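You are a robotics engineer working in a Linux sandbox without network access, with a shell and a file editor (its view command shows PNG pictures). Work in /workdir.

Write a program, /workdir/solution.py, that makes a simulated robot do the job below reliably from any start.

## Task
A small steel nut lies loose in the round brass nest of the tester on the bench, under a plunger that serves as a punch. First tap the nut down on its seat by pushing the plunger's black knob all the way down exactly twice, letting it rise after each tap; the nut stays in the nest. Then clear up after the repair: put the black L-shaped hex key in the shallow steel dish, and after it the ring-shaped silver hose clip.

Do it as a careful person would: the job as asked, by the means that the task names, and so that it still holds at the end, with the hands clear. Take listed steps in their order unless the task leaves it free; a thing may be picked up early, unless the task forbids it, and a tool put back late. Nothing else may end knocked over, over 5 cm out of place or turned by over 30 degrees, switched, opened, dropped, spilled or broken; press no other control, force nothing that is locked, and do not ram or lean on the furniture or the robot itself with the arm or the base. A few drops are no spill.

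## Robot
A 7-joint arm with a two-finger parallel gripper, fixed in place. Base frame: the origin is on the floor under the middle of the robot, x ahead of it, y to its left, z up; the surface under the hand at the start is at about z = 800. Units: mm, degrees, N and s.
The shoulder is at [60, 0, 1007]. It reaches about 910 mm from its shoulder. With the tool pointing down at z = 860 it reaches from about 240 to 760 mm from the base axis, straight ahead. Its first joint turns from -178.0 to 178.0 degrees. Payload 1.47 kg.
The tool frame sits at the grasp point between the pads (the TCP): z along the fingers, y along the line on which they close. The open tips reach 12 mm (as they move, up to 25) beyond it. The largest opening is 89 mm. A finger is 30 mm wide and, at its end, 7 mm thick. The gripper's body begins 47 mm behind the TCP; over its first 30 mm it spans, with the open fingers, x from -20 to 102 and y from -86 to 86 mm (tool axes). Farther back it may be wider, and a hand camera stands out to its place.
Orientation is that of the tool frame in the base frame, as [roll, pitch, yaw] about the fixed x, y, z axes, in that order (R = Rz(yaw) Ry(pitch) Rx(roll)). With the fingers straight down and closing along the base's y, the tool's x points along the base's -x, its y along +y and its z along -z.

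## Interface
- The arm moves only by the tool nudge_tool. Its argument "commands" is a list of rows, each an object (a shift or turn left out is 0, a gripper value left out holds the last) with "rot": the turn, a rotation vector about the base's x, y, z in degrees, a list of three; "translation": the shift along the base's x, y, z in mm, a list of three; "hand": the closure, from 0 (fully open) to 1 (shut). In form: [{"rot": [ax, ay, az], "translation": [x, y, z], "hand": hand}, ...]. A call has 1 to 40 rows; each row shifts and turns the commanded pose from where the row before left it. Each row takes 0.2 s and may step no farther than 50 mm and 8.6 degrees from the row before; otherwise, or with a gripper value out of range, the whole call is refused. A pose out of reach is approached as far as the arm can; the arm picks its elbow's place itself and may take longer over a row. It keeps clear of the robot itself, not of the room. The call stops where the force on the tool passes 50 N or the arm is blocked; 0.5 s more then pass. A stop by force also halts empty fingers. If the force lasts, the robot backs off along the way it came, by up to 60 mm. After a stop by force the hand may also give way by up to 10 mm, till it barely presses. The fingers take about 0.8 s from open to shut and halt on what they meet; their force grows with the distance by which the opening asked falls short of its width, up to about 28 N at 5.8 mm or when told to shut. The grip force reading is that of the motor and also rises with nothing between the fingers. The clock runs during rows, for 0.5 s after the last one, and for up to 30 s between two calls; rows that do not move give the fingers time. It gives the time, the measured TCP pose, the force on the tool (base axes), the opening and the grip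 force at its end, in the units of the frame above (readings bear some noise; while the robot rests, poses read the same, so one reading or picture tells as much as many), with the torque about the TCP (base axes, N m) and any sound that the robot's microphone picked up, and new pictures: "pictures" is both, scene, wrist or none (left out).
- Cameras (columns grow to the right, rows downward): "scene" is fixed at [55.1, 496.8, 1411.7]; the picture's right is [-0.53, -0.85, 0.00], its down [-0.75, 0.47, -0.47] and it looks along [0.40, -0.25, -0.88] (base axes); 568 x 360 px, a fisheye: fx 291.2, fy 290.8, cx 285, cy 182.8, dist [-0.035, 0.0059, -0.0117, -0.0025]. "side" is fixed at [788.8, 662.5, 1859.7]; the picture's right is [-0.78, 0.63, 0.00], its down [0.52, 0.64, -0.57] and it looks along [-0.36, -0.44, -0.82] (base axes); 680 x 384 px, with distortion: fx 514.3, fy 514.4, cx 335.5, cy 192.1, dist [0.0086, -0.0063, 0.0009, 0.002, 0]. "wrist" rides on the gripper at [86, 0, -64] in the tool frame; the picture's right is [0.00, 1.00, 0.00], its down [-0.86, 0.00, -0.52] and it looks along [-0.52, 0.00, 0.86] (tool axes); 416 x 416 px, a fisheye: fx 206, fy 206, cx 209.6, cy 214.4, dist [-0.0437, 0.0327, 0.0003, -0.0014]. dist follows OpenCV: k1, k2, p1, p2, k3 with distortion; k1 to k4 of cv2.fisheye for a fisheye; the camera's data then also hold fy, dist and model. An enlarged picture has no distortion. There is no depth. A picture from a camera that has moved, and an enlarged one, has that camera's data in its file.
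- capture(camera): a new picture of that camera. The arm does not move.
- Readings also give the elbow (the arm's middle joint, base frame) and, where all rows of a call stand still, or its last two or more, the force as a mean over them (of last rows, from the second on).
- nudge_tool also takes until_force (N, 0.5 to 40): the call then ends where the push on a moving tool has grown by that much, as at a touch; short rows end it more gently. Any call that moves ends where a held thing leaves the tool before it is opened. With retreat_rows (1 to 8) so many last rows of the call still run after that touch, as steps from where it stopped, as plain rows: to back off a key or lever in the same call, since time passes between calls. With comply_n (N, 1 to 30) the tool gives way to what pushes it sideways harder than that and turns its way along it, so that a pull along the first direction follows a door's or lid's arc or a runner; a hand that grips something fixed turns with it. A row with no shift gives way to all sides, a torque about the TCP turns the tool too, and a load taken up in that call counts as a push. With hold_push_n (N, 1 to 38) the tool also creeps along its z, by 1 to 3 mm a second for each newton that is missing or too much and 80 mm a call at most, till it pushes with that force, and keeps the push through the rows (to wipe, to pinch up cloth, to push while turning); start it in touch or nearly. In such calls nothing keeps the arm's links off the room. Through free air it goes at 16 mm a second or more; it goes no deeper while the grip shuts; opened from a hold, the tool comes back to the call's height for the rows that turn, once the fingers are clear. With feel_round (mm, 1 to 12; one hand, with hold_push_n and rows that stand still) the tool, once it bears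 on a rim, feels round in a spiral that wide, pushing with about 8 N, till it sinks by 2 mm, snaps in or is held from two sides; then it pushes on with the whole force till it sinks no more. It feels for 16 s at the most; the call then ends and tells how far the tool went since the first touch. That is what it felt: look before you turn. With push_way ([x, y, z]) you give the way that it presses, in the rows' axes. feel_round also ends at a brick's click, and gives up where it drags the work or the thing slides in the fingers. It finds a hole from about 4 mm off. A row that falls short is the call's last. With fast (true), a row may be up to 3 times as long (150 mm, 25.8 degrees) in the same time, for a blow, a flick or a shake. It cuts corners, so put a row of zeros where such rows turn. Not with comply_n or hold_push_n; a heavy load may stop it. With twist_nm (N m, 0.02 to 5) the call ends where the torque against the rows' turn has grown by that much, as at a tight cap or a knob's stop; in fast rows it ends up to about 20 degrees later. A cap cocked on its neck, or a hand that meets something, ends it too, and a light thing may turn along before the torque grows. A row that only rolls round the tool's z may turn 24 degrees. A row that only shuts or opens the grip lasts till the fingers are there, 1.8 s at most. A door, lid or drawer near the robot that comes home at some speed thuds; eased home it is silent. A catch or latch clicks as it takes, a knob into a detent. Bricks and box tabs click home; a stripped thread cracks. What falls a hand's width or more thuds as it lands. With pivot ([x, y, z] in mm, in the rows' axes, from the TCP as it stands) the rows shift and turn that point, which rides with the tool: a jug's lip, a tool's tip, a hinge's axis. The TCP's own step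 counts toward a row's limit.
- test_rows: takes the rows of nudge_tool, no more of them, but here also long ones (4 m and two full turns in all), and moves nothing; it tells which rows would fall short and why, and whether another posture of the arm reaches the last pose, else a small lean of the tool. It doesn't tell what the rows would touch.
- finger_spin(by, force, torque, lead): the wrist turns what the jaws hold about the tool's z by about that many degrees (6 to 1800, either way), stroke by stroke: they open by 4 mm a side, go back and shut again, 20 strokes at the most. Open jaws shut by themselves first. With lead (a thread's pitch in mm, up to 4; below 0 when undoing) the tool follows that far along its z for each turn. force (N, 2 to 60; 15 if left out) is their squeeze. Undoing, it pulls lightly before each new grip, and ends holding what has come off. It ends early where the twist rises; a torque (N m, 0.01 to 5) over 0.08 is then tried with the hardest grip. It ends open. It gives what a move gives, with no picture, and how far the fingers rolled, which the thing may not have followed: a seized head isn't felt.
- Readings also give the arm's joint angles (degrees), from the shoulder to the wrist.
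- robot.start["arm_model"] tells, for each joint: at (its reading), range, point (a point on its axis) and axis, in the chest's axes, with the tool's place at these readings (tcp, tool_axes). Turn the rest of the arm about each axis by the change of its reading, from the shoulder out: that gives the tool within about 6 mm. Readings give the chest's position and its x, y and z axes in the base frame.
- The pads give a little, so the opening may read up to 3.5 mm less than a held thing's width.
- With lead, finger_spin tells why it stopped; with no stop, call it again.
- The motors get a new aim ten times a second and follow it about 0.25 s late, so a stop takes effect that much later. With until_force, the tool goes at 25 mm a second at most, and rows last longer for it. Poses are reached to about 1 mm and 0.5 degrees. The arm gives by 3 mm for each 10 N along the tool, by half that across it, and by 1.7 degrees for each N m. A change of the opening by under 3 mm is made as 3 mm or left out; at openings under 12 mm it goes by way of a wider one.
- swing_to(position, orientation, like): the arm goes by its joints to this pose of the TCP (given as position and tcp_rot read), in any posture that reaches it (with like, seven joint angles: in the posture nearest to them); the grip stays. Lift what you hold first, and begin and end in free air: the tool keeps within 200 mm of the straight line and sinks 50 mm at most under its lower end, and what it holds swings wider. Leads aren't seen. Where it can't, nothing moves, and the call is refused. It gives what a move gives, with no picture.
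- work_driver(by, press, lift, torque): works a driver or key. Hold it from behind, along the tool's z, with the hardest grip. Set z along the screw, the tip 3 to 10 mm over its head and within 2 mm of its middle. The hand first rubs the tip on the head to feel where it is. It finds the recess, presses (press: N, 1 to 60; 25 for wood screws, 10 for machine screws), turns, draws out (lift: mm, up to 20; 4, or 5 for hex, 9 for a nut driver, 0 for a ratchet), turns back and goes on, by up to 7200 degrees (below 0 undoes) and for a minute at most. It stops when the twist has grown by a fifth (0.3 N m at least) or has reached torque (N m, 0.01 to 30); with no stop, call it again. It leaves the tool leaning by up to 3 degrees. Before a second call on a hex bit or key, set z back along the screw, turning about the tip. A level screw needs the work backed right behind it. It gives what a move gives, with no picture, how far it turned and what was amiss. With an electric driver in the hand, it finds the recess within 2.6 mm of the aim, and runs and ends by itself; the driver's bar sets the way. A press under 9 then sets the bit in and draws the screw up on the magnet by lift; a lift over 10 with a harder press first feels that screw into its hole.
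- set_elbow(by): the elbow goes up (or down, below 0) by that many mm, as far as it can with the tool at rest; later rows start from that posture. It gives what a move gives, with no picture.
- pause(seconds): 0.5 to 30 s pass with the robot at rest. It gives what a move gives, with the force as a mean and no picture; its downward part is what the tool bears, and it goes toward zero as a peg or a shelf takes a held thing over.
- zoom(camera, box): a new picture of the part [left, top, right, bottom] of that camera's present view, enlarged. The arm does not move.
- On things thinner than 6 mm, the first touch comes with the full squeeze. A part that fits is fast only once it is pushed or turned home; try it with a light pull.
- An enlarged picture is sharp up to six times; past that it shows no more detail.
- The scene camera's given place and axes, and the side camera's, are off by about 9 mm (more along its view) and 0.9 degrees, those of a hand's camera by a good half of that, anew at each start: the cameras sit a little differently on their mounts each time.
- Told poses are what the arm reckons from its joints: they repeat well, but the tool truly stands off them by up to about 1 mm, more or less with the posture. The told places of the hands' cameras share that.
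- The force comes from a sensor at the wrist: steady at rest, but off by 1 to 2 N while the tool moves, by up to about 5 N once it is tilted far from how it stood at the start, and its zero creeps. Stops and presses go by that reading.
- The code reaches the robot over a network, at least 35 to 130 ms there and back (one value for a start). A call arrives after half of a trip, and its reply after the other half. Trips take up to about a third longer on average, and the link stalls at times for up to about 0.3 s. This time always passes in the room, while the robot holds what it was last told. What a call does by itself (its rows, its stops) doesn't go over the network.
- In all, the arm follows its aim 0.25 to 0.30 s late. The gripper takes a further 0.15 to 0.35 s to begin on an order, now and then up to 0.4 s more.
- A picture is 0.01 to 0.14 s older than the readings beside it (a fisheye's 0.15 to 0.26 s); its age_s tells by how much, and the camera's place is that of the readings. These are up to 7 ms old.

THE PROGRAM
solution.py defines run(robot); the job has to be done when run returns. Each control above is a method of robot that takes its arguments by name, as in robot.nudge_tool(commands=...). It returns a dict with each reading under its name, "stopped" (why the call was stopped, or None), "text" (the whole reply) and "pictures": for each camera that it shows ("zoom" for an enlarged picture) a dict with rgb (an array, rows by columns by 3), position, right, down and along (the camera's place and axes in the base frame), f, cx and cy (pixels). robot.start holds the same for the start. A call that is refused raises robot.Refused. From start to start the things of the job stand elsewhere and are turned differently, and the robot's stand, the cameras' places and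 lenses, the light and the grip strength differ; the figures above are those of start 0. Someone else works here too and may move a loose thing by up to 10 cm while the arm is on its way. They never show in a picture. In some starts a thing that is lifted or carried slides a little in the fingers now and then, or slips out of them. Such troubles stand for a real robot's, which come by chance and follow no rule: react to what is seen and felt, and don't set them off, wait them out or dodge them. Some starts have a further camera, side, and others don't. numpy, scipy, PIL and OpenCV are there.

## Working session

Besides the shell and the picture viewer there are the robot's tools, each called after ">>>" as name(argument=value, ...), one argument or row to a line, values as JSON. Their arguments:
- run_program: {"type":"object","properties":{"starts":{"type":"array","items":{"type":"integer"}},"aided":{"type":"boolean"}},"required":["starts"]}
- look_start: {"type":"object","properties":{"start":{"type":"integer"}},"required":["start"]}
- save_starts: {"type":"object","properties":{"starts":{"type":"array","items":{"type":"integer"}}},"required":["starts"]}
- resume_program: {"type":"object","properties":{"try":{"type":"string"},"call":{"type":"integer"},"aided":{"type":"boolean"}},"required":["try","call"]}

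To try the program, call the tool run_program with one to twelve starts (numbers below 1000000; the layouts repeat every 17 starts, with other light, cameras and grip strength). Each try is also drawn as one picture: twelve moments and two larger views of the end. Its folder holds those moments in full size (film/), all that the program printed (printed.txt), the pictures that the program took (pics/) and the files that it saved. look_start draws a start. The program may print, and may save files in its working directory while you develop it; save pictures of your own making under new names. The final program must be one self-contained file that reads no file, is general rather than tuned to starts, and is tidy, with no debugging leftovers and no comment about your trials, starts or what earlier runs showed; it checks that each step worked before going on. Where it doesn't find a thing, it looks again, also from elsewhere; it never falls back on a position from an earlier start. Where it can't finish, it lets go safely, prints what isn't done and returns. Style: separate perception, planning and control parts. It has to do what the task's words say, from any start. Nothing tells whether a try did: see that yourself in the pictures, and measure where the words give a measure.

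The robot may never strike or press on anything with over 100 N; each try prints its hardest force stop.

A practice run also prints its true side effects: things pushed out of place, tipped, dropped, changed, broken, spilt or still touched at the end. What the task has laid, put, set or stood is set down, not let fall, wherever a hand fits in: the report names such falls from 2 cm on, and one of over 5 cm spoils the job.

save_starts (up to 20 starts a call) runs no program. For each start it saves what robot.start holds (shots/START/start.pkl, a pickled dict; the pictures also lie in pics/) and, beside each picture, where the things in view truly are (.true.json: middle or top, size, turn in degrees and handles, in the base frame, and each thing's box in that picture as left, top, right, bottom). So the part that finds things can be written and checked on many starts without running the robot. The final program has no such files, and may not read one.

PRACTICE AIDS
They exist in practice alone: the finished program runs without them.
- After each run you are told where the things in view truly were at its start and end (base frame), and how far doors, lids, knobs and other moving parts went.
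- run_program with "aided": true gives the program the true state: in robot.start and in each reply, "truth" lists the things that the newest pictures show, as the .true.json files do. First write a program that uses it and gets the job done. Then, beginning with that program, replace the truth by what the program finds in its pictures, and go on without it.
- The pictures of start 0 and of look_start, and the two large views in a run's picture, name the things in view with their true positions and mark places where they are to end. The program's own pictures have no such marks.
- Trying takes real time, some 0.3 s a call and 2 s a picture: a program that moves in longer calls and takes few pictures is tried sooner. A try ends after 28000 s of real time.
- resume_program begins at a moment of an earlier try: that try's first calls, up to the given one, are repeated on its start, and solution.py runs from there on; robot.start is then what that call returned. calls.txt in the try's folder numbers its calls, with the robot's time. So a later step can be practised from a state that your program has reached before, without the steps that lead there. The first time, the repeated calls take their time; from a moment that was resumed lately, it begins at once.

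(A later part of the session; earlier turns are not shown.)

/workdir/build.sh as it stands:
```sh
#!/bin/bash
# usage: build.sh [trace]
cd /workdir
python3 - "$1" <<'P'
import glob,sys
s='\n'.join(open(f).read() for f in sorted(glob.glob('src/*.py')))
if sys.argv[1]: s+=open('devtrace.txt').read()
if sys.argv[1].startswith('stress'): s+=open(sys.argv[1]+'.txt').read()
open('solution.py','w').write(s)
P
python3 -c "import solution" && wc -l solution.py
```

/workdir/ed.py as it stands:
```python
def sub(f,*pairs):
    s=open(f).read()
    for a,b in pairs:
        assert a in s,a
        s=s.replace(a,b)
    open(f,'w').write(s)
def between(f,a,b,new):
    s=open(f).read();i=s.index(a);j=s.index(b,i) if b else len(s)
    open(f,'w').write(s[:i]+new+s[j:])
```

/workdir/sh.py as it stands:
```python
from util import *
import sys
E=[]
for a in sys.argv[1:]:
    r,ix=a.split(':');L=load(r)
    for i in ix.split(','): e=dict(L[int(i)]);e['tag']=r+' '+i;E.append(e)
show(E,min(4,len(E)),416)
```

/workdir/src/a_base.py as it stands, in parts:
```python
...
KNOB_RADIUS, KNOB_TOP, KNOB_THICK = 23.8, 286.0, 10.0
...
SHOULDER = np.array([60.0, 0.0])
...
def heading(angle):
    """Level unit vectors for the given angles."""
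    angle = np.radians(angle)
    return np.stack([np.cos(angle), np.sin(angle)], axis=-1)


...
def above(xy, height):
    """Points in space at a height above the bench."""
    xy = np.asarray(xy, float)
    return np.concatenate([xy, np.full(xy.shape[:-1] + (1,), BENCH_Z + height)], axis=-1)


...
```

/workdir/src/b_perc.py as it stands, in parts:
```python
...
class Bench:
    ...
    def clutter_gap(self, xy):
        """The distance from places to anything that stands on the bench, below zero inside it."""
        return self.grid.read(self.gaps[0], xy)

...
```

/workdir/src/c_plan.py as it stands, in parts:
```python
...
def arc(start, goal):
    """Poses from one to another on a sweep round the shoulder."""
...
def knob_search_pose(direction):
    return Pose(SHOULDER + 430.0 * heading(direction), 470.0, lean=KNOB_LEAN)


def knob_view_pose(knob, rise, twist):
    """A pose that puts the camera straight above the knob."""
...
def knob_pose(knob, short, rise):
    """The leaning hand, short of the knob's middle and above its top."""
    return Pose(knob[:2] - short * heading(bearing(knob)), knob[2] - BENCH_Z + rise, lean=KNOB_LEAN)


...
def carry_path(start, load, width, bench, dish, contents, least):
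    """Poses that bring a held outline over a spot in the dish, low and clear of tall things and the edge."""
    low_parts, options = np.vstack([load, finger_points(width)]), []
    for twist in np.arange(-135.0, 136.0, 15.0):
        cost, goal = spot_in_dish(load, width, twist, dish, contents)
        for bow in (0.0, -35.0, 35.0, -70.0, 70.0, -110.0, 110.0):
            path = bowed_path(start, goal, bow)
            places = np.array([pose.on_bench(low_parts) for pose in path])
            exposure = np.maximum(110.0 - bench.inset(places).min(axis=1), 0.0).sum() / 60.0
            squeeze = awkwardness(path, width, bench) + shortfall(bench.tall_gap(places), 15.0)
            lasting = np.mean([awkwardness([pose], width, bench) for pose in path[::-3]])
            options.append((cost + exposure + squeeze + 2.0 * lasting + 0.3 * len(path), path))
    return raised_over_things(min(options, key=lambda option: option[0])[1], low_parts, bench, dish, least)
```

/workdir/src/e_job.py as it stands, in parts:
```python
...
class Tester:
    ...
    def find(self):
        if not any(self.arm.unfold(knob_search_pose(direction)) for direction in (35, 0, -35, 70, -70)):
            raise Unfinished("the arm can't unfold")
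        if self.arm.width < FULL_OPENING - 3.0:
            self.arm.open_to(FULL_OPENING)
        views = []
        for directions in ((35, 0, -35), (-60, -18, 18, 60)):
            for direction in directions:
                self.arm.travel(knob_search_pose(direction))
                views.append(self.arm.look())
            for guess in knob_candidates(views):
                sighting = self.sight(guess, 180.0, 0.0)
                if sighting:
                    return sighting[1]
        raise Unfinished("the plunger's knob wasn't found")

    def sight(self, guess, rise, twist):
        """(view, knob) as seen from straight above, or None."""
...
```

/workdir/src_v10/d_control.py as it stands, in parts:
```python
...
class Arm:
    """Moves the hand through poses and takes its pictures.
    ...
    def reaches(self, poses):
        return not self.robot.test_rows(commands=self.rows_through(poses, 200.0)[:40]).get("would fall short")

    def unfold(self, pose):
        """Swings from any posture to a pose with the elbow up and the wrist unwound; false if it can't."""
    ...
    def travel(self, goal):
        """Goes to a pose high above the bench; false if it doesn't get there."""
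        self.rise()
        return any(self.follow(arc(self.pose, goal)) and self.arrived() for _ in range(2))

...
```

>>> run_program(
  starts=[35,36,38,39,40,42,43,45,46,47,48,49],
)

```text
start 35: the program ran to its end; ended at 192 s after 104 calls; force stops 0; side effects: none; picture: runs/017_start35/film.png
truly, at the start (base frame, mm): tester plunger middle [657.0, 389.0, 1006.0], slid to -0.0 (shut 0.0, open 62.0); hex key middle [339.0, 199.0, 802.0], turned 71.0 degrees; steel parts dish middle [188.0, 348.0, 821.0], turned 28.0 degrees; hose clip middle [564.0, 90.0, 806.0], turned 103.0 degrees
truly, at the end (base frame, mm): tester plunger middle [657.0, 389.0, 1006.0], slid to -0.0 (shut 0.0, open 62.0); hex key middle [187.0, 352.0, 816.0], turned 114.0 degrees; steel parts dish middle [188.0, 348.0, 821.0], turned 28.0 degrees; hose clip middle [171.0, 343.0, 820.0], turned -72.0 degrees; sponge middle [481.0, 410.0, 816.0]
truly, parts that move: tester plunger slides from 0 (shut) to 62 (open) mm: -0 at the start, -0 to 62 on the way, -0 at the end; tester reset button slides from 0 (shut) to 4 (open) mm: -0 at the start, -0 to -0 on the way, -0 at the end; tester power switch turns from 0 (shut) to 90 (open) degrees: 0 at the start, 0 to 0 on the way, 0 at the end; tester air valve turns from 0 (shut) to 90 (open) degrees: 0 at the start, 0 to 0 on the way, 0 at the end
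Done: the nut is tapped twice, and the hex key and the hose clip lie in the dish.

start 36: the program ran to its end; ended at 286 s after 149 calls; force stops 0; side effects: none; picture: runs/017_start36/film.png
truly, at the start (base frame, mm): tester plunger middle [622.0, 354.0, 1006.0], slid to -0.0 (shut 0.0, open 62.0); hex key middle [368.0, 93.0, 802.0], turned 157.0 degrees; steel parts dish middle [207.0, 332.0, 821.0], turned 169.0 degrees; hose clip middle [429.0, -29.0, 806.0], turned 71.0 degrees
truly, at the end (base frame, mm): tester plunger middle [622.0, 354.0, 1006.0], slid to -0.0 (shut 0.0, open 62.0); hex key middle [204.0, 331.0, 816.0], turned -175.0 degrees; steel parts dish middle [207.0, 332.0, 821.0], turned 169.0 degrees; hose clip middle [217.0, 308.0, 820.0], turned 29.0 degrees; sponge middle [445.0, 375.0, 816.0]; moulded cap middle [527.0, 244.0, 811.0], turned -45.0 degrees
truly, parts that move: tester plunger slides from 0 (shut) to 62 (open) mm: -0 at the start, -0 to 62 on the way, -0 at the end; tester reset button slides from 0 (shut) to 4 (open) mm: -0 at the start, -0 to -0 on the way, -0 at the end; tester power switch turns from 0 (shut) to 90 (open) degrees: 0 at the start, 0 to 0 on the way, 0 at the end; tester air valve turns from 0 (shut) to 90 (open) degrees: 0 at the start, 0 to 0 on the way, 0 at the end; kitchen scale tare button slides from 0 (shut) to 2 (open) mm: -0 at the start, -0 to -0 on the way, -0 at the end
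Done: the nut is tapped twice, and the hex key and the hose clip lie in the dish.

start 38: the program ran to its end; ended at 170 s after 93 calls; force stops 0; side effects: none; picture: runs/017_start38/film.png
truly, at the start (base frame, mm): tester plunger middle [640.0, -290.0, 1006.0], slid to -0.0 (shut 0.0, open 62.0); hex key middle [254.0, -348.0, 802.0], turned -171.0 degrees; steel parts dish middle [266.0, 132.0, 821.0], turned 74.0 degrees; hose clip middle [298.0, -147.0, 806.0], turned 44.0 degrees
truly, at the end (base frame, mm): tester plunger middle [640.0, -290.0, 1006.0], slid to -0.0 (shut 0.0, open 62.0); hex key middle [269.0, 129.0, 816.0], turned -30.0 degrees; steel parts dish middle [266.0, 132.0, 821.0], turned 74.0 degrees; hose clip middle [275.0, 146.0, 820.0], turned 137.0 degrees
truly, parts that move: tester plunger slides from 0 (shut) to 62 (open) mm: -0 at the start, -0 to 62 on the way, -0 at the end; tester reset button slides from 0 (shut) to 4 (open) mm: -0 at the start, -0 to -0 on the way, -0 at the end; tester power switch turns from 0 (shut) to 90 (open) degrees: 0 at the start, 0 to 0 on the way, 0 at the end; tester air valve turns from 0 (shut) to 90 (open) degrees: 0 at the start, 0 to 0 on the way, 0 at the end; kitchen scale tare button slides from 0 (shut) to 2 (open) mm: -0 at the start, -0 to -0 on the way, -0 at the end
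Done: the nut is tapped twice, and the hex key and the hose clip lie in the dish.

start 39: the program ran to its end; ended at 176 s after 91 calls; force stops 0; side effects: none; picture: runs/017_start39/film.png
truly, at the start (base frame, mm): tester plunger middle [640.0, -240.0, 1006.0], slid to -0.0 (shut 0.0, open 62.0); hex key middle [305.0, -261.0, 802.0], turned 131.0 degrees; steel parts dish middle [269.0, 9.0, 821.0], turned 17.0 degrees; hose clip middle [427.0, -246.0, 806.0], turned -37.0 degrees
truly, at the end (base frame, mm): tester plunger middle [640.0, -240.0, 1006.0], slid to -0.0 (shut 0.0, open 62.0); hex key middle [272.0, 13.0, 816.0], turned 62.0 degrees; steel parts dish middle [269.0, 9.0, 821.0], turned 17.0 degrees; hose clip middle [268.0, 10.0, 823.0], turned 24.0 degrees; sponge middle [530.0, -100.0, 816.0]; moulded cap middle [495.0, -250.0, 811.0], turned -90.0 degrees
truly, parts that move: tester plunger slides from 0 (shut) to 62 (open) mm: -0 at the start, -0 to 62 on the way, -0 at the end; tester reset button slides from 0 (shut) to 4 (open) mm: -0 at the start, -0 to -0 on the way, -0 at the end; tester power switch turns from 0 (shut) to 90 (open) degrees: 0 at the start, 0 to 0 on the way, 0 at the end; tester air valve turns from 0 (shut) to 90 (open) degrees: 0 at the start, 0 to 0 on the way, 0 at the end
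Done: the nut is tapped twice, and the hex key and the hose clip lie in the dish.

start 40: the program ran to its end; ended at 187 s after 105 calls; force stops 0; side effects: none; picture: runs/017_start40/film.png
truly, at the start (base frame, mm): tester plunger middle [657.0, 318.0, 1006.0], slid to -0.0 (shut 0.0, open 62.0); hex key middle [433.0, 159.0, 802.0], turned -68.0 degrees; steel parts dish middle [261.0, 295.0, 821.0], turned -59.0 degrees; hose clip middle [429.0, 1.0, 806.0], turned -88.0 degrees
truly, at the end (base frame, mm): tester plunger middle [657.0, 318.0, 1006.0], slid to -0.0 (shut 0.0, open 62.0); hex key middle [264.0, 297.0, 816.0], turned -35.0 degrees; steel parts dish middle [261.0, 295.0, 821.0], turned -59.0 degrees; hose clip middle [258.0, 313.0, 820.0], turned -110.0 degrees; sponge middle [481.0, 340.0, 816.0]; moulded cap middle [562.0, 209.0, 811.0], turned -45.0 degrees
truly, parts that move: tester plunger slides from 0 (shut) to 62 (open) mm: -0 at the start, -0 to 62 on the way, -0 at the end; tester reset button slides from 0 (shut) to 4 (open) mm: -0 at the start, -0 to -0 on the way, -0 at the end; tester power switch turns from 0 (shut) to 90 (open) degrees: 0 at the start, 0 to 0 on the way, 0 at the end; tester air valve turns from 0 (shut) to 90 (open) degrees: 0 at the start, 0 to 0 on the way, 0 at the end
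Done: the nut is tapped twice, and the hex key and the hose clip lie in the dish.

start 42: the program ran to its end; ended at 199 s after 104 calls; force stops 0; side effects: none; picture: runs/017_start42/film.png
truly, at the start (base frame, mm): tester plunger middle [728.0, 318.0, 1006.0], slid to -0.0 (shut 0.0, open 62.0); hex key middle [571.0, 50.0, 802.0], turned -139.0 degrees; steel parts dish middle [196.0, 397.0, 821.0], turned -5.0 degrees; hose clip middle [488.0, 198.0, 806.0], turned 36.0 degrees
truly, at the end (base frame, mm): tester plunger middle [728.0, 318.0, 1006.0], slid to -0.0 (shut 0.0, open 62.0); hex key middle [200.0, 397.0, 816.0], turned -20.0 degrees; steel parts dish middle [196.0, 397.0, 821.0], turned -5.0 degrees; hose clip middle [205.0, 422.0, 820.0], turned 164.0 degrees
truly, parts that move: tester plunger slides from 0 (shut) to 62 (open) mm: -0 at the start, -0 to 62 on the way, -0 at the end; tester reset button slides from 0 (shut) to 4 (open) mm: -0 at the start, -0 to -0 on the way, -0 at the end; tester power switch turns from 0 (shut) to 90 (open) degrees: 0 at the start, 0 to 0 on the way, 0 at the end; tester air valve turns from 0 (shut) to 90 (open) degrees: 0 at the start, 0 to 0 on the way, 0 at the end
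Done: the nut is tapped twice, and the hex key and the hose clip lie in the dish.

start 43: the program ran to its end; ended at 168 s after 97 calls; force stops 0; side effects: none; picture: runs/017_start43/film.png
truly, at the start (base frame, mm): tester plunger middle [657.0, 318.0, 1006.0], slid to -0.0 (shut 0.0, open 62.0); hex key middle [489.0, 97.0, 802.0], turned 53.0 degrees; steel parts dish middle [172.0, 311.0, 821.0], turned -165.0 degrees; hose clip middle [372.0, 197.0, 806.0], turned -158.0 degrees
truly, at the end (base frame, mm): tester plunger middle [657.0, 318.0, 1006.0], slid to -0.0 (shut 0.0, open 62.0); hex key middle [171.0, 311.0, 816.0], turned 130.0 degrees; steel parts dish middle [172.0, 311.0, 821.0], turned -165.0 degrees; hose clip middle [150.0, 296.0, 820.0], turned -94.0 degrees; sponge middle [481.0, 340.0, 816.0]
truly, parts that move: tester plunger slides from 0 (shut) to 62 (open) mm: -0 at the start, -0 to 62 on the way, -0 at the end; tester reset button slides from 0 (shut) to 4 (open) mm: -0 at the start, -0 to -0 on the way, -0 at the end; tester power switch turns from 0 (shut) to 90 (open) degrees: 0 at the start, 0 to 0 on the way, 0 at the end; tester air valve turns from 0 (shut) to 90 (open) degrees: 0 at the start, 0 to 0 on the way, 0 at the end; kitchen scale tare button slides from 0 (shut) to 2 (open) mm: -0 at the start, -0 to -0 on the way, -0 at the end
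Done: the nut is tapped twice, and the hex key and the hose clip lie in the dish.

start 45: the program ran to its end; ended at 210 s after 106 calls; force stops 0; side effects: none; picture: runs/017_start45/film.png
truly, at the start (base frame, mm): tester plunger middle [640.0, -190.0, 1006.0], slid to -0.0 (shut 0.0, open 62.0); hex key middle [365.0, -224.0, 802.0], turned 10.0 degrees; steel parts dish middle [276.0, 95.0, 821.0], turned -66.0 degrees; hose clip middle [284.0, -312.0, 806.0], turned -101.0 degrees
truly, at the end (base frame, mm): tester plunger middle [640.0, -190.0, 1006.0], slid to -0.0 (shut 0.0, open 62.0); hex key middle [276.0, 98.0, 816.0], turned 83.0 degrees; steel parts dish middle [276.0, 95.0, 821.0], turned -66.0 degrees; hose clip middle [254.0, 98.0, 820.0], turned -114.0 degrees; sponge middle [530.0, -50.0, 816.0]
truly, parts that move: tester plunger slides from 0 (shut) to 62 (open) mm: -0 at the start, -0 to 62 on the way, -0 at the end; tester reset button slides from 0 (shut) to 4 (open) mm: -0 at the start, -0 to -0 on the way, -0 at the end; tester power switch turns from 0 (shut) to 90 (open) degrees: 0 at the start, 0 to 0 on the way, 0 at the end; tester air valve turns from 0 (shut) to 90 (open) degrees: 0 at the start, 0 to 0 on the way, 0 at the end; kitchen scale tare button slides from 0 (shut) to 2 (open) mm: -0 at the start, -0 to -0 on the way, -0 at the end
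Done: the nut is tapped twice, and the hex key and the hose clip lie in the dish.

start 46: the program ran to its end; ended at 187 s after 93 calls; force stops 0; side effects: none; picture: runs/017_start46/film.png
truly, at the start (base frame, mm): tester plunger middle [657.0, 318.0, 1006.0], slid to -0.0 (shut 0.0, open 62.0); hex key middle [454.0, 106.0, 802.0], turned -100.0 degrees; steel parts dish middle [167.0, 397.0, 821.0], turned 139.0 degrees; hose clip middle [442.0, 238.0, 806.0], turned 4.0 degrees
truly, at the end (base frame, mm): tester plunger middle [657.0, 318.0, 1006.0], slid to -0.0 (shut 0.0, open 62.0); hex key middle [168.0, 397.0, 816.0], turned -16.0 degrees; steel parts dish middle [167.0, 397.0, 821.0], turned 139.0 degrees; hose clip middle [170.0, 423.0, 820.0], turned 170.0 degrees; sponge middle [481.0, 340.0, 816.0]
truly, parts that move: tester plunger slides from 0 (shut) to 62 (open) mm: -0 at the start, -0 to 62 on the way, -0 at the end; tester reset button slides from 0 (shut) to 4 (open) mm: -0 at the start, -0 to -0 on the way, -0 at the end; tester power switch turns from 0 (shut) to 90 (open) degrees: 0 at the start, 0 to 0 on the way, 0 at the end; tester air valve turns from 0 (shut) to 90 (open) degrees: 0 at the start, 0 to 0 on the way, 0 at the end
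Done: the nut is tapped twice, and the hex key and the hose clip lie in the dish.

start 47: the program ran to its end; ended at 209 s after 104 calls; force stops 0; side effects: none; picture: runs/017_start47/film.png
truly, at the start (base frame, mm): tester plunger middle [657.0, 318.0, 1006.0], slid to -0.0 (shut 0.0, open 62.0); hex key middle [334.0, 100.0, 802.0], turned -82.0 degrees; steel parts dish middle [139.0, 330.0, 821.0], turned 43.0 degrees; hose clip middle [535.0, 103.0, 806.0], turned -135.0 degrees
truly, at the end (base frame, mm): tester plunger middle [657.0, 318.0, 1006.0], slid to -0.0 (shut 0.0, open 62.0); hex key middle [140.0, 318.0, 816.0], turned -8.0 degrees; steel parts dish middle [139.0, 330.0, 821.0], turned 43.0 degrees; hose clip middle [132.0, 303.0, 820.0], turned -31.0 degrees; sponge middle [481.0, 340.0, 816.0]
truly, parts that move: tester plunger slides from 0 (shut) to 62 (open) mm: -0 at the start, -0 to 62 on the way, -0 at the end; tester reset button slides from 0 (shut) to 4 (open) mm: -0 at the start, -0 to -0 on the way, -0 at the end; tester power switch turns from 0 (shut) to 90 (open) degrees: 0 at the start, 0 to 0 on the way, 0 at the end; tester air valve turns from 0 (shut) to 90 (open) degrees: 0 at the start, 0 to 0 on the way, 0 at the end
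Done: the nut is tapped twice, and the hex key and the hose clip lie in the dish.

start 48: the program ran to its end; ended at 210 s after 118 calls; force stops 0; side effects: none; picture: runs/017_start48/film.png
truly, at the start (base frame, mm): tester plunger middle [693.0, 354.0, 1006.0], slid to -0.0 (shut 0.0, open 62.0); hex key middle [481.0, 36.0, 802.0], turned 37.0 degrees; steel parts dish middle [237.0, 303.0, 821.0], turned 81.0 degrees; hose clip middle [353.0, 194.0, 806.0], turned -24.0 degrees
truly, at the end (base frame, mm): tester plunger middle [693.0, 354.0, 1006.0], slid to -0.0 (shut 0.0, open 62.0); hex key middle [228.0, 304.0, 816.0], turned 133.0 degrees; steel parts dish middle [237.0, 303.0, 821.0], turned 81.0 degrees; hose clip middle [213.0, 282.0, 820.0], turned -31.0 degrees; sponge middle [516.0, 375.0, 816.0]
truly, parts that move: tester plunger slides from 0 (shut) to 62 (open) mm: -0 at the start, -0 to 62 on the way, -0 at the end; tester reset button slides from 0 (shut) to 4 (open) mm: -0 at the start, -0 to -0 on the way, -0 at the end; tester power switch turns from 0 (shut) to 90 (open) degrees: 0 at the start, 0 to 0 on the way, 0 at the end; tester air valve turns from 0 (shut) to 90 (open) degrees: 0 at the start, 0 to 0 on the way, 0 at the end
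Done: the nut is tapped twice, and the hex key and the hose clip lie in the dish.

start 49: the program ran to its end; ended at 199 s after 105 calls; force stops 0; side effects: none; picture: runs/017_start49/film.png
truly, at the start (base frame, mm): tester plunger middle [693.0, 354.0, 1006.0], slid to -0.0 (shut 0.0, open 62.0); hex key middle [472.0, 33.0, 802.0], turned -58.0 degrees; steel parts dish middle [170.0, 467.0, 821.0], turned -108.0 degrees; hose clip middle [518.0, 176.0, 806.0], turned -39.0 degrees
truly, at the end (base frame, mm): tester plunger middle [693.0, 354.0, 1006.0], slid to -0.0 (shut 0.0, open 62.0); hex key middle [169.0, 471.0, 816.0], turned -14.0 degrees; steel parts dish middle [170.0, 467.0, 821.0], turned -108.0 degrees; hose clip middle [164.0, 482.0, 820.0], turned 73.0 degrees; sponge middle [516.0, 375.0, 816.0]
truly, parts that move: tester plunger slides from 0 (shut) to 62 (open) mm: -0 at the start, -0 to 62 on the way, -0 at the end; tester reset button slides from 0 (shut) to 4 (open) mm: -0 at the start, -0 to -0 on the way, -0 at the end; tester power switch turns from 0 (shut) to 90 (open) degrees: 0 at the start, 0 to 0 on the way, 0 at the end; tester air valve turns from 0 (shut) to 90 (open) degrees: 0 at the start, 0 to 0 on the way, 0 at the end; kitchen scale tare button slides from 0 (shut) to 2 (open) mm: -0 at the start, -0 to -0 on the way, -0 at the end
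Done: the nut is tapped twice, and the hex key and the hose clip lie in the dish.
```

```bash
cd /workdir && python3 sm.py '017*' | sed 's/cal\[[^]]*\],//; s/pT hT pT hT//'
```

```text
017_start35 0.36]  K92 v1 notthere#17 pickFAIL K94 v1 pick6.4 V0 K88 C97 v-4 pick41.6 V0 C-#24 C71 K88
017_start36 0.32]  K90 v0 pick5.9 SLIP@67z55 K90 v0 pick5.9 SLIP@81z55 K95 K90 v0 pick5.9 SLIP@97z55 K83 v0 pick5.9 off31 V0 K91 C74 v-5 pick40.0 SLIP@127z55 C70 v-5 pick41.2 V-1 C75 K92
017_start38 0.20]  K94 v0 pick5.9 V0 K89 C73 v-5 pick40.0 V0 C77 K90
017_start39 0.32]  K88 v0 pick6.1 V0 K91 C77 v-5 pick39.9 V4 C92 K81
017_start40 0.19]  K87 v1 pick6.1 V0 K84 C86 v-4 pick42.0 SLIP@82z48 C95 v-4 pick42.0 V4 C68#23 K83
017_start42 0.26]  K94 v5 notthere#17 pickFAIL K95 v0 pick6.0 V0 K89 C73 v-4 pick40.0 V4 C80 K85
017_start43 0.32]  K90 v0 pick6.0 V0 K86 C84 v-5 pick42.0 V-1 C-#22 C59#24 C60#25 K88
017_start45 0.24]  K90 v0 pick6.0 V0 K78 C83 v-5 pickFAIL C97 C89 v-5 pick40.8 V-1 C64#24 K76
017_start46 0.23]  K93 v0 pick5.9 V0 K90 C78 v-5 pick41.6 V-1 C85 K88
017_start47 0.41]  K91 v0 pick6.3 SLIP@65z55 K81 V0 pick4.8 V0 K93 C91 v-4 pick40.5 V0 C71 K92
017_start48 0.25]  K93 v0 pick4.8 SLIP@67z24 K91 v0 pick6.0 SLIP@82z18 V4 K91 C80 v7 pickFAIL C84 v-5 pick41.2 V5 C72 K93
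017_start49 0.27]  K87 v0 notthere#17 pickFAIL K89 K86 v0 pick6.5 V0 K83 C82 v-5 pick41.5 V4 C76 K76
```

```bash
cd /workdir && grep -E '^(6[3-9]|8[0-4]) ' runs/017_start48/trace.txt | cut -c1-190; python3 sh.py 017_start35:24,25,26 017_start43:22,24,25 017_start45:24 017_start48:17
```

```text
63 nudge 19 3.0 t 97.7 [488.8  26.  824.9] [-180.    0.   36.] F [-0.3  0.   0.9] w 28.0 [ 18   6 -15 136   2  38 -35] STOP stopped in row 15: the force on the tool changed by as much 
64 capture pic 17
65 nudge 3  t 99.0 [488.9  25.9 824.9] [-180.    0.   36.] F [-1.9 -0.5  4.7] w 28.0 [ 18   6 -15 136   2  38 -35] 
66 nudge 1  t 100.8 [489.8  26.7 826.2] [-180.   -0.   36.] F [-2.5  0.8  9.5] w 4.8 [ 18   6 -15 136   3  38 -35] 
67 nudge 37  t 102.8 [488.9  26.8 848.5] [180.  -0.  36.] F [-0.6  0.2  0.1] w 0.0 [ 18   3 -15 135   1  42 -33] STOP stopped in row 5: the held thing left the tool; the commande
68 pause 0  t 104.4 [488.9  27.  848.4] [180.  -0.  36.] F [-0.5  0.   0.2] w 0.0 [ 18   3 -15 135   1  42 -33] 
69 nudge 10  t 107.0 [ 488.5   27.2 1074.8] [180.  -0.  36.] F [-0.3 -0.2  0. ] w 0.0 [ 18 -10 -13 110  -2  80 -30] 
80 nudge 36  t 135.9 [242.3 319.6 879.9] [-180.    0.  -45.] F [-0.5 -0.1  0.1] w 6.0 [ 27 -15  33 145  11  48  96] 
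81 capture pic 19
82 nudge 14 4.0 t 138.6 [242.6 320.5 843. ] [180.   0. -45.] F [-0.2  0.2  0.7] w 0.0 [ 26  -9  35 148   8  40  99] STOP stopped in row 7: the held thing left the tool; the commande
83 nudge 1  t 139.8 [242.7 320.6 843.8] [-180.    0.  -45.] F [0.1 0.5 2. ] w 11.6 [ 26  -9  35 148   8  40  99] 
84 nudge 10  t 142.4 [ 242.9  320.6 1075.4] [-180.    0.  -45.] F [-0.2 -0.2  0. ] w 12.0 [ 26 -25  27 120  11  82  94] 
```

View /workdir/v/m.jpg

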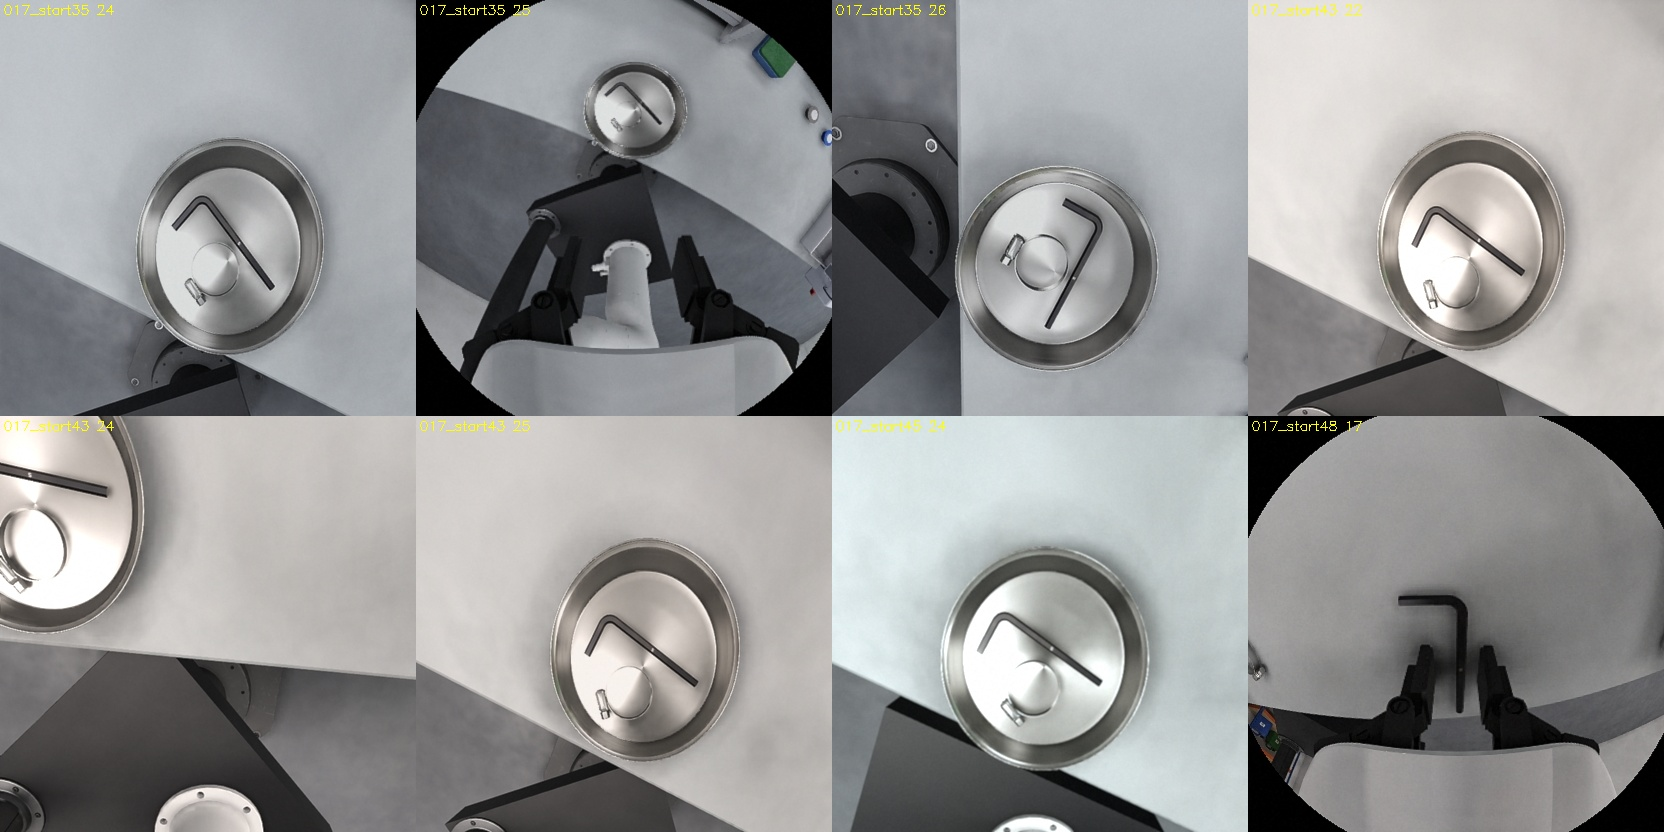

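>>> run_program(
  starts=[50,51,54,58,61,1001,1002,1003,1004,1005,1006,1007],
)

```text
start 50: the program ran to its end; ended at 166 s after 92 calls; force stops 0; side effects: none; picture: runs/018_start50/film.png
truly, at the start (base frame, mm): tester plunger middle [657.0, 318.0, 1006.0], slid to -0.0 (shut 0.0, open 62.0); hex key middle [518.0, 73.0, 802.0], turned 9.0 degrees; steel parts dish middle [237.0, 232.0, 821.0], turned 20.0 degrees; hose clip middle [405.0, 53.0, 806.0], turned 14.0 degrees
truly, at the end (base frame, mm): tester plunger middle [657.0, 318.0, 1006.0], slid to -0.0 (shut 0.0, open 62.0); hex key middle [241.0, 236.0, 816.0], turned -40.0 degrees; steel parts dish middle [237.0, 232.0, 821.0], turned 20.0 degrees; hose clip middle [253.0, 253.0, 820.0], turned 126.0 degrees; sponge middle [481.0, 340.0, 816.0]
truly, parts that move: tester plunger slides from 0 (shut) to 62 (open) mm: -0 at the start, -0 to 62 on the way, -0 at the end; tester reset button slides from 0 (shut) to 4 (open) mm: -0 at the start, -0 to -0 on the way, -0 at the end; tester power switch turns from 0 (shut) to 90 (open) degrees: 0 at the start, 0 to 0 on the way, 0 at the end; tester air valve turns from 0 (shut) to 90 (open) degrees: 0 at the start, 0 to 0 on the way, 0 at the end
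Done: the nut is tapped twice, and the hex key and the hose clip lie in the dish.

start 51: the program ran to its end; ended at 244 s after 132 calls; force stops 0; side effects: none; picture: runs/018_start51/film.png
truly, at the start (base frame, mm): tester plunger middle [728.0, 318.0, 1006.0], slid to -0.0 (shut 0.0, open 62.0); hex key middle [420.0, 279.0, 802.0], turned 174.0 degrees; steel parts dish middle [235.0, 339.0, 821.0], turned -148.0 degrees; hose clip middle [459.0, 158.0, 806.0], turned -100.0 degrees
truly, at the end (base frame, mm): tester plunger middle [728.0, 318.0, 1006.0], slid to -0.0 (shut 0.0, open 62.0); hex key middle [234.0, 337.0, 816.0], turned -119.0 degrees; steel parts dish middle [235.0, 339.0, 821.0], turned -148.0 degrees; hose clip middle [218.0, 351.0, 820.0], turned -119.0 degrees; sponge middle [552.0, 339.0, 816.0]
truly, parts that move: tester plunger slides from 0 (shut) to 62 (open) mm: -0 at the start, -0 to 62 on the way, -0 at the end; tester reset button slides from 0 (shut) to 4 (open) mm: -0 at the start, -0 to -0 on the way, -0 at the end; tester power switch turns from 0 (shut) to 90 (open) degrees: 0 at the start, 0 to 0 on the way, 0 at the end; tester air valve turns from 0 (shut) to 90 (open) degrees: 0 at the start, 0 to 0 on the way, 0 at the end
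Done: the nut is tapped twice, and the hex key and the hose clip lie in the dish.

start 54: the program ran to its end; ended at 158 s after 92 calls; force stops 0; side effects: none; picture: runs/018_start54/film.png
truly, at the start (base frame, mm): tester plunger middle [690.0, -240.0, 1006.0], slid to -0.0 (shut 0.0, open 62.0); hex key middle [399.0, -330.0, 802.0], turned -51.0 degrees; steel parts dish middle [403.0, 76.0, 821.0], turned 15.0 degrees; hose clip middle [387.0, -85.0, 806.0], turned 149.0 degrees
truly, at the end (base frame, mm): tester plunger middle [690.0, -240.0, 1006.0], slid to -0.0 (shut 0.0, open 62.0); hex key middle [402.0, 73.0, 816.0], turned -93.0 degrees; steel parts dish middle [403.0, 76.0, 821.0], turned 15.0 degrees; hose clip middle [420.0, 78.0, 820.0], turned -125.0 degrees; sponge middle [580.0, -100.0, 816.0]
truly, parts that move: tester plunger slides from 0 (shut) to 62 (open) mm: -0 at the start, -0 to 62 on the way, -0 at the end; tester reset button slides from 0 (shut) to 4 (open) mm: -0 at the start, -0 to -0 on the way, -0 at the end; tester power switch turns from 0 (shut) to 90 (open) degrees: 0 at the start, 0 to 0 on the way, 0 at the end; tester air valve turns from 0 (shut) to 90 (open) degrees: 0 at the start, 0 to 0 on the way, 0 at the end
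Done: the nut is tapped twice, and the hex key and the hose clip lie in the dish.

start 58: the program ran to its end; ended at 169 s after 90 calls; force stops 0; side effects: none; picture: runs/018_start58/film.png
truly, at the start (base frame, mm): tester plunger middle [640.0, -290.0, 1006.0], slid to -0.0 (shut 0.0, open 62.0); hex key middle [437.0, -212.0, 802.0], turned -91.0 degrees; steel parts dish middle [300.0, 128.0, 821.0], turned -33.0 degrees; hose clip middle [225.0, -91.0, 806.0], turned -160.0 degrees
truly, at the end (base frame, mm): tester plunger middle [640.0, -290.0, 1006.0], slid to -0.0 (shut 0.0, open 62.0); hex key middle [302.0, 129.0, 816.0], turned -65.0 degrees; steel parts dish middle [300.0, 128.0, 821.0], turned -33.0 degrees; hose clip middle [315.0, 144.0, 820.0], turned -50.0 degrees
truly, parts that move: tester plunger slides from 0 (shut) to 62 (open) mm: -0 at the start, -0 to 62 on the way, -0 at the end; tester reset button slides from 0 (shut) to 4 (open) mm: -0 at the start, -0 to -0 on the way, -0 at the end; tester power switch turns from 0 (shut) to 90 (open) degrees: 0 at the start, 0 to 0 on the way, 0 at the end; tester air valve turns from 0 (shut) to 90 (open) degrees: 0 at the start, 0 to 0 on the way, 0 at the end
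Done: the nut is tapped twice, and the hex key and the hose clip lie in the dish.

start 61: the program ran to its end; ended at 169 s after 92 calls; force stops 0; side effects: none; picture: runs/018_start61/film.png
truly, at the start (base frame, mm): tester plunger middle [657.0, 318.0, 1006.0], slid to -0.0 (shut 0.0, open 62.0); hex key middle [482.0, 127.0, 802.0], turned -7.0 degrees; steel parts dish middle [100.0, 372.0, 821.0], turned -115.0 degrees; hose clip middle [366.0, 74.0, 806.0], turned 35.0 degrees
truly, at the end (base frame, mm): tester plunger middle [657.0, 318.0, 1006.0], slid to -0.0 (shut 0.0, open 62.0); hex key middle [106.0, 380.0, 816.0], turned -48.0 degrees; steel parts dish middle [100.0, 372.0, 821.0], turned -115.0 degrees; hose clip middle [116.0, 396.0, 820.0], turned 140.0 degrees
truly, parts that move: tester plunger slides from 0 (shut) to 62 (open) mm: -0 at the start, -0 to 62 on the way, -0 at the end; tester reset button slides from 0 (shut) to 4 (open) mm: -0 at the start, -0 to -0 on the way, -0 at the end; tester power switch turns from 0 (shut) to 90 (open) degrees: 0 at the start, 0 to 0 on the way, 0 at the end; tester air valve turns from 0 (shut) to 90 (open) degrees: 0 at the start, 0 to 0 on the way, 0 at the end
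Done: the nut is tapped twice, and the hex key and the hose clip lie in the dish.

start 1001: the program ran to its end; ended at 230 s after 121 calls; force stops 0; side effects: none; picture: runs/018_start1001/film.png
truly, at the start (base frame, mm): tester plunger middle [693.0, 354.0, 1006.0], slid to -0.0 (shut 0.0, open 62.0); hex key middle [472.0, 33.0, 802.0], turned -58.0 degrees; steel parts dish middle [170.0, 467.0, 821.0], turned -108.0 degrees; hose clip middle [518.0, 176.0, 806.0], turned -39.0 degrees
truly, at the end (base frame, mm): tester plunger middle [693.0, 354.0, 1006.0], slid to -0.0 (shut 0.0, open 62.0); hex key middle [168.0, 470.0, 816.0], turned -12.0 degrees; steel parts dish middle [170.0, 467.0, 821.0], turned -108.0 degrees; hose clip middle [163.0, 486.0, 820.0], turned 0.0 degrees; sponge middle [516.0, 375.0, 816.0]
truly, parts that move: tester plunger slides from 0 (shut) to 62 (open) mm: -0 at the start, -0 to 62 on the way, -0 at the end; tester reset button slides from 0 (shut) to 4 (open) mm: -0 at the start, -0 to -0 on the way, -0 at the end; tester power switch turns from 0 (shut) to 90 (open) degrees: 0 at the start, 0 to 0 on the way, 0 at the end; tester air valve turns from 0 (shut) to 90 (open) degrees: 0 at the start, 0 to 0 on the way, 0 at the end
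Done: the nut is tapped twice, and the hex key and the hose clip lie in the dish.

start 1002: the program ran to its end; ended at 378 s after 216 calls; force stops 0; side effects: none; picture: runs/018_start1002/film.png
truly, at the start (base frame, mm): tester plunger middle [658.0, 318.0, 1006.0], slid to -0.0 (shut 0.0, open 62.0); hex key middle [518.0, 73.0, 802.0], turned 8.0 degrees; steel parts dish middle [238.0, 232.0, 821.0], turned 20.0 degrees; hose clip middle [405.0, 53.0, 806.0], turned 14.0 degrees
truly, at the end (base frame, mm): tester plunger middle [658.0, 318.0, 1006.0], slid to -0.0 (shut 0.0, open 62.0); hex key middle [238.0, 228.0, 816.0], turned 13.0 degrees; steel parts dish middle [238.0, 232.0, 821.0], turned 20.0 degrees; hose clip middle [231.0, 200.0, 819.0], turned 169.0 degrees; sponge middle [481.0, 339.0, 816.0]
truly, parts that move: tester plunger slides from 0 (shut) to 62 (open) mm: -0 at the start, -0 to 62 on the way, -0 at the end; tester reset button slides from 0 (shut) to 4 (open) mm: -0 at the start, -0 to -0 on the way, -0 at the end; tester power switch turns from 0 (shut) to 90 (open) degrees: 0 at the start, 0 to 0 on the way, 0 at the end; tester air valve turns from 0 (shut) to 90 (open) degrees: 0 at the start, 0 to 0 on the way, 0 at the end
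Done: the nut is tapped twice, and the hex key and the hose clip lie in the dish.

start 1003: the program ran to its end; ended at 161 s after 91 calls; force stops 0; side effects: hex key was let fall 4 cm into its place; picture: runs/018_start1003/film.png
truly, at the start (base frame, mm): tester plunger middle [728.0, 318.0, 1006.0], slid to -0.0 (shut 0.0, open 62.0); hex key middle [420.0, 279.0, 802.0], turned 175.0 degrees; steel parts dish middle [235.0, 340.0, 821.0], turned -148.0 degrees; hose clip middle [459.0, 158.0, 806.0], turned -100.0 degrees
truly, at the end (base frame, mm): tester plunger middle [728.0, 318.0, 1006.0], slid to -0.0 (shut 0.0, open 62.0); hex key middle [205.0, 320.0, 816.0], turned 105.0 degrees; steel parts dish middle [235.0, 340.0, 821.0], turned -148.0 degrees; hose clip middle [256.0, 341.0, 820.0], turned -96.0 degrees; sponge middle [551.0, 340.0, 816.0]
truly, parts that move: tester plunger slides from 0 (shut) to 62 (open) mm: -0 at the start, -0 to 62 on the way, -0 at the end; tester reset button slides from 0 (shut) to 4 (open) mm: -0 at the start, -0 to -0 on the way, -0 at the end; tester power switch turns from 0 (shut) to 90 (open) degrees: 0 at the start, 0 to 0 on the way, 0 at the end; tester air valve turns from 0 (shut) to 90 (open) degrees: 0 at the start, 0 to 0 on the way, 0 at the end
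Done: the nut is tapped twice, and the hex key and the hose clip lie in the dish.

start 1004: the program ran to its end; ended at 242 s after 132 calls; force stops 0; side effects: hex key was let fall 4 cm into its place; picture: runs/018_start1004/film.png
truly, at the start (base frame, mm): tester plunger middle [657.0, 389.0, 1006.0], slid to -0.0 (shut 0.0, open 62.0); hex key middle [339.0, 199.0, 802.0], turned 71.0 degrees; steel parts dish middle [188.0, 348.0, 821.0], turned 28.0 degrees; hose clip middle [564.0, 90.0, 806.0], turned 103.0 degrees
truly, at the end (base frame, mm): tester plunger middle [657.0, 389.0, 1006.0], slid to -0.0 (shut 0.0, open 62.0); hex key middle [206.0, 355.0, 816.0], turned 138.0 degrees; steel parts dish middle [188.0, 348.0, 821.0], turned 28.0 degrees; hose clip middle [171.0, 325.0, 820.0], turned -17.0 degrees; sponge middle [481.0, 410.0, 816.0]
truly, parts that move: tester plunger slides from 0 (shut) to 62 (open) mm: -0 at the start, -0 to 62 on the way, -0 at the end; tester reset button slides from 0 (shut) to 4 (open) mm: -0 at the start, -0 to -0 on the way, -0 at the end; tester power switch turns from 0 (shut) to 90 (open) degrees: 0 at the start, 0 to 0 on the way, 0 at the end; tester air valve turns from 0 (shut) to 90 (open) degrees: 0 at the start, 0 to 0 on the way, 0 at the end
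Done: the nut is tapped twice, and the hex key and the hose clip lie in the dish.

start 1005: the program ran to its end; ended at 166 s after 93 calls; force stops 0; side effects: none; picture: runs/018_start1005/film.png
truly, at the start (base frame, mm): tester plunger middle [622.0, 354.0, 1006.0], slid to -0.0 (shut 0.0, open 62.0); hex key middle [368.0, 93.0, 802.0], turned 157.0 degrees; steel parts dish middle [207.0, 332.0, 821.0], turned 169.0 degrees; hose clip middle [429.0, -29.0, 806.0], turned 71.0 degrees
truly, at the end (base frame, mm): tester plunger middle [622.0, 354.0, 1006.0], slid to -0.0 (shut 0.0, open 62.0); hex key middle [206.0, 335.0, 816.0], turned 110.0 degrees; steel parts dish middle [207.0, 332.0, 821.0], turned 169.0 degrees; hose clip middle [188.0, 324.0, 820.0], turned -115.0 degrees; sponge middle [445.0, 375.0, 816.0]; moulded cap middle [527.0, 244.0, 811.0], turned -45.0 degrees
truly, parts that move: tester plunger slides from 0 (shut) to 62 (open) mm: -0 at the start, -0 to 62 on the way, -0 at the end; tester reset button slides from 0 (shut) to 4 (open) mm: -0 at the start, -0 to -0 on the way, -0 at the end; tester power switch turns from 0 (shut) to 90 (open) degrees: 0 at the start, 0 to 0 on the way, 0 at the end; tester air valve turns from 0 (shut) to 90 (open) degrees: 0 at the start, 0 to 0 on the way, 0 at the end
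Done: the nut is tapped twice, and the hex key and the hose clip lie in the dish.

start 1006: the program ran to its end; ended at 189 s after 106 calls; force stops 0; side effects: none; picture: runs/018_start1006/film.png
truly, at the start (base frame, mm): tester plunger middle [690.0, -240.0, 1006.0], slid to -0.0 (shut 0.0, open 62.0); hex key middle [399.0, -330.0, 802.0], turned -51.0 degrees; steel parts dish middle [403.0, 76.0, 821.0], turned 15.0 degrees; hose clip middle [387.0, -85.0, 806.0], turned 149.0 degrees
truly, at the end (base frame, mm): tester plunger middle [690.0, -240.0, 1006.0], slid to -0.0 (shut 0.0, open 62.0); hex key middle [402.0, 75.0, 816.0], turned -64.0 degrees; steel parts dish middle [403.0, 76.0, 821.0], turned 15.0 degrees; hose clip middle [425.0, 104.0, 820.0], turned 132.0 degrees; sponge middle [580.0, -100.0, 816.0]
truly, parts that move: tester plunger slides from 0 (shut) to 62 (open) mm: -0 at the start, -0 to 62 on the way, -0 at the end; tester reset button slides from 0 (shut) to 4 (open) mm: -0 at the start, -0 to -0 on the way, -0 at the end; tester power switch turns from 0 (shut) to 90 (open) degrees: 0 at the start, 0 to 0 on the way, 0 at the end; tester air valve turns from 0 (shut) to 90 (open) degrees: 0 at the start, 0 to 0 on the way, 0 at the end
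Done: the nut is tapped twice, and the hex key and the hose clip lie in the dish.

start 1007: the program ran to its end; ended at 234 s after 129 calls; force stops 0; side effects: none; picture: runs/018_start1007/film.png
truly, at the start (base frame, mm): tester plunger middle [640.0, -290.0, 1006.0], slid to -0.0 (shut 0.0, open 62.0); hex key middle [254.0, -348.0, 802.0], turned -171.0 degrees; steel parts dish middle [266.0, 132.0, 821.0], turned 74.0 degrees; hose clip middle [298.0, -147.0, 806.0], turned 44.0 degrees
truly, at the end (base frame, mm): tester plunger middle [640.0, -290.0, 1006.0], slid to -0.0 (shut 0.0, open 62.0); hex key middle [278.0, 140.0, 816.0], turned -64.0 degrees; steel parts dish middle [266.0, 132.0, 821.0], turned 74.0 degrees; hose clip middle [299.0, 145.0, 820.0], turned 89.0 degrees
truly, parts that move: tester plunger slides from 0 (shut) to 62 (open) mm: -0 at the start, -0 to 62 on the way, -0 at the end; tester reset button slides from 0 (shut) to 4 (open) mm: -0 at the start, -0 to -0 on the way, -0 at the end; tester power switch turns from 0 (shut) to 90 (open) degrees: 0 at the start, 0 to 0 on the way, 0 at the end; tester air valve turns from 0 (shut) to 90 (open) degrees: 0 at the start, 0 to 0 on the way, 0 at the end
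Done: the nut is tapped twice, and the hex key and the hose clip lie in the dish.
```

```bash
cd /workdir && python3 sm.py '018*' | sed 's/cal\[[^]]*\],//; s/pT hT pT hT//'
```

```text
018_start1001 0.24]  K86 v0 pick6.3 V0 K81 C81 v-5 pickFAIL C91 C84 v-5 pick39.9 SLIP@99z21 C82 v-5 pick39.9 V-1 C60#25 K72
018_start1002 0.13]  K92 v0 pick6.0 SLIP@66z36 K92 K89 v0 pick6.4 SLIP@82z48 K-#21 K92 v0 pick6.0 SLIP@99z48 K82 v12 pickFAIL K82 v12 pickFAIL K83 v12 pickFAIL K83 v4 DRAW K87 v9 pickFAIL K90 v8 pickFAIL K89 v0 pick6.0 off16 V0 K95 C97 v-5 pick41.2 SLIP@193z55 C90 v-5 pick42.0 V-1 C78 K92
018_start1003 0.39]  K91 v0 pick6.0 SLIP@66z55 K84 C81 v-5 pick41.5 V-1 C78 K85
018_start1004 0.32]  K92 v0 notthere#17 pickFAIL K95 K92 v0 pick5.9 SLIP@79z46 K92 v0 pick6.3 SLIP@95z45 V31 K92 C94 v-5 pick40.0 SLIP@109z22 C87 v-5 pick42.2 V-1 C66#28 K88
018_start1005 0.34]  K85 v0 pick6.0 V0 K92 C72 v-5 pick48.0 V-1 C69#22 K90
018_start1006 0.18]  K91 v0 pick6.5 SLIP@65z48 K95 v0 pick5.9 off4 V0 K83 C88 v-4 pick41.5 V0 C83 K84
018_start1007 0.45]  K90 v1 pick6.0 SLIP@65z22 K92 v1 notthere#19 pickFAIL K90 K89 v1 pick6.4 SLIP@91z21 V6 K81 C71 v-4 pick40.0 SLIP@106z22 C76 v-4 SLIP@117z-3 pick40.0 V1 C66#28 K81
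018_start50 0.33]  K92 v0 pick6.1 V1 K91 C78 v-5 pick42.1 V-1 C80 K89
018_start51 0.23]  K89 v0 notthere#17 pickFAIL K82 K91 v0 pick6.0 SLIP@78z55 K96 v0 pick6.0 V0 K85 C88 v-5 pick41.6 SLIP@109z22 C00#26 v-5 pick42.0 V-1 C64#28 K89
018_start54 0.22]  K94 v0 pick6.1 V0 K88 C84 v-5 pick42.2 V0 C80 K87
018_start58 0.30]  K89 v0 pick6.5 V0 K82 C00#20 v-5 pick41.6 V-1 C71 K70
018_start61 0.41]  K92 v0 pick6.0 V0 K81 C77 v-5 pick42.0 V0 C82 K77
```

```bash
cd /workdir && rm -rf src_v18 && cp -r src src_v18 && cat > stress3.txt <<'E'

def run(robot):
    arm=Arm(robot);arm.unfold(knob_search_pose(35));arm.travel(knob_search_pose(0))
    for r in (480,520,560,740,765,790,815,840):
        k=above(SHOULDER+r*heading(20.),KNOB_TOP)
        P=[knob_view_pose(k,*s) for s in ((180,0),(180,-50),(215,0),(180,50),(170,0),(160,0),(160,35))]+[knob_pose(k,7,47),knob_pose(k,7,-45),knob_pose(k,45,75)]
        print(r,[int(arm.reaches(arc(arm.pose,p))) for p in P])
E
./build.sh stress3
```

```text
1418 solution.py
```

>>> run_program(
  starts=[0],
  aided=true,
)

```text
start 0: the program ran to its end; ended at 11 s after 82 calls; force stops 0; side effects: none; picture: runs/019_start0/film.png
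truly, at the start (base frame, mm): tester plunger middle [728.0, 318.0, 1006.0], slid to -0.0 (shut 0.0, open 62.0); hex key middle [420.0, 279.0, 802.0], turned 175.0 degrees; steel parts dish middle [235.0, 340.0, 821.0], turned -148.0 degrees; hose clip middle [459.0, 158.0, 806.0], turned -100.0 degrees
truly, at the end (base frame, mm): tester plunger middle [728.0, 318.0, 1006.0], slid to -0.0 (shut 0.0, open 62.0); hex key middle [420.0, 279.0, 802.0], turned 175.0 degrees; steel parts dish middle [235.0, 340.0, 821.0], turned -148.0 degrees; hose clip middle [459.0, 158.0, 806.0], turned -100.0 degrees
truly, parts that move: tester plunger slides from 0 (shut) to 62 (open) mm: -0 at the start, -0 to -0 on the way, -0 at the end
480 [1, 1, 1, 1, 1, 1, 1, 1, 1, 1]
520 [1, 1, 1, 1, 1, 1, 1, 1, 1, 1]
560 [1, 1, 1, 1, 1, 1, 1, 1, 1, 1]
740 [1, 1, 1, 1, 1, 1, 1, 1, 1, 1]
765 [1, 1, 1, 1, 1, 1, 1, 1, 1, 1]
790 [1, 1, 1, 1, 1, 1, 1, 1, 1, 1]
815 [1, 0, 1, 0, 1, 1, 1, 1, 1, 1]
840 [0, 0, 0, 0, 1, 1, 0, 0, 1, 1]
```

```bash
cd /workdir && python3 - <<'E'
from ed import *
sub('src/e_job.py',('''                sighting = self.sight(guess, 180.0, 0.0)
''','''                sighting = self.sight(guess, 180.0, 0.0) or self.sight(guess, 165.0, 0.0)
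'''))
sub('src/c_plan.py',('''    """Poses that bring a held outline over a spot in the dish, low and clear of tall things and the edge."""''',
'''    """Poses that bring a held outline over a spot in the dish, low and clear of other things and the edge."""'''),
('''            squeeze = awk''','''            exposure += 0.5 * np.sum(bench.clutter_gap(places).min(axis=1) < 15.0)
            squeeze = awk'''))
E
./build.sh trace
```

```text
1412 solution.py
```

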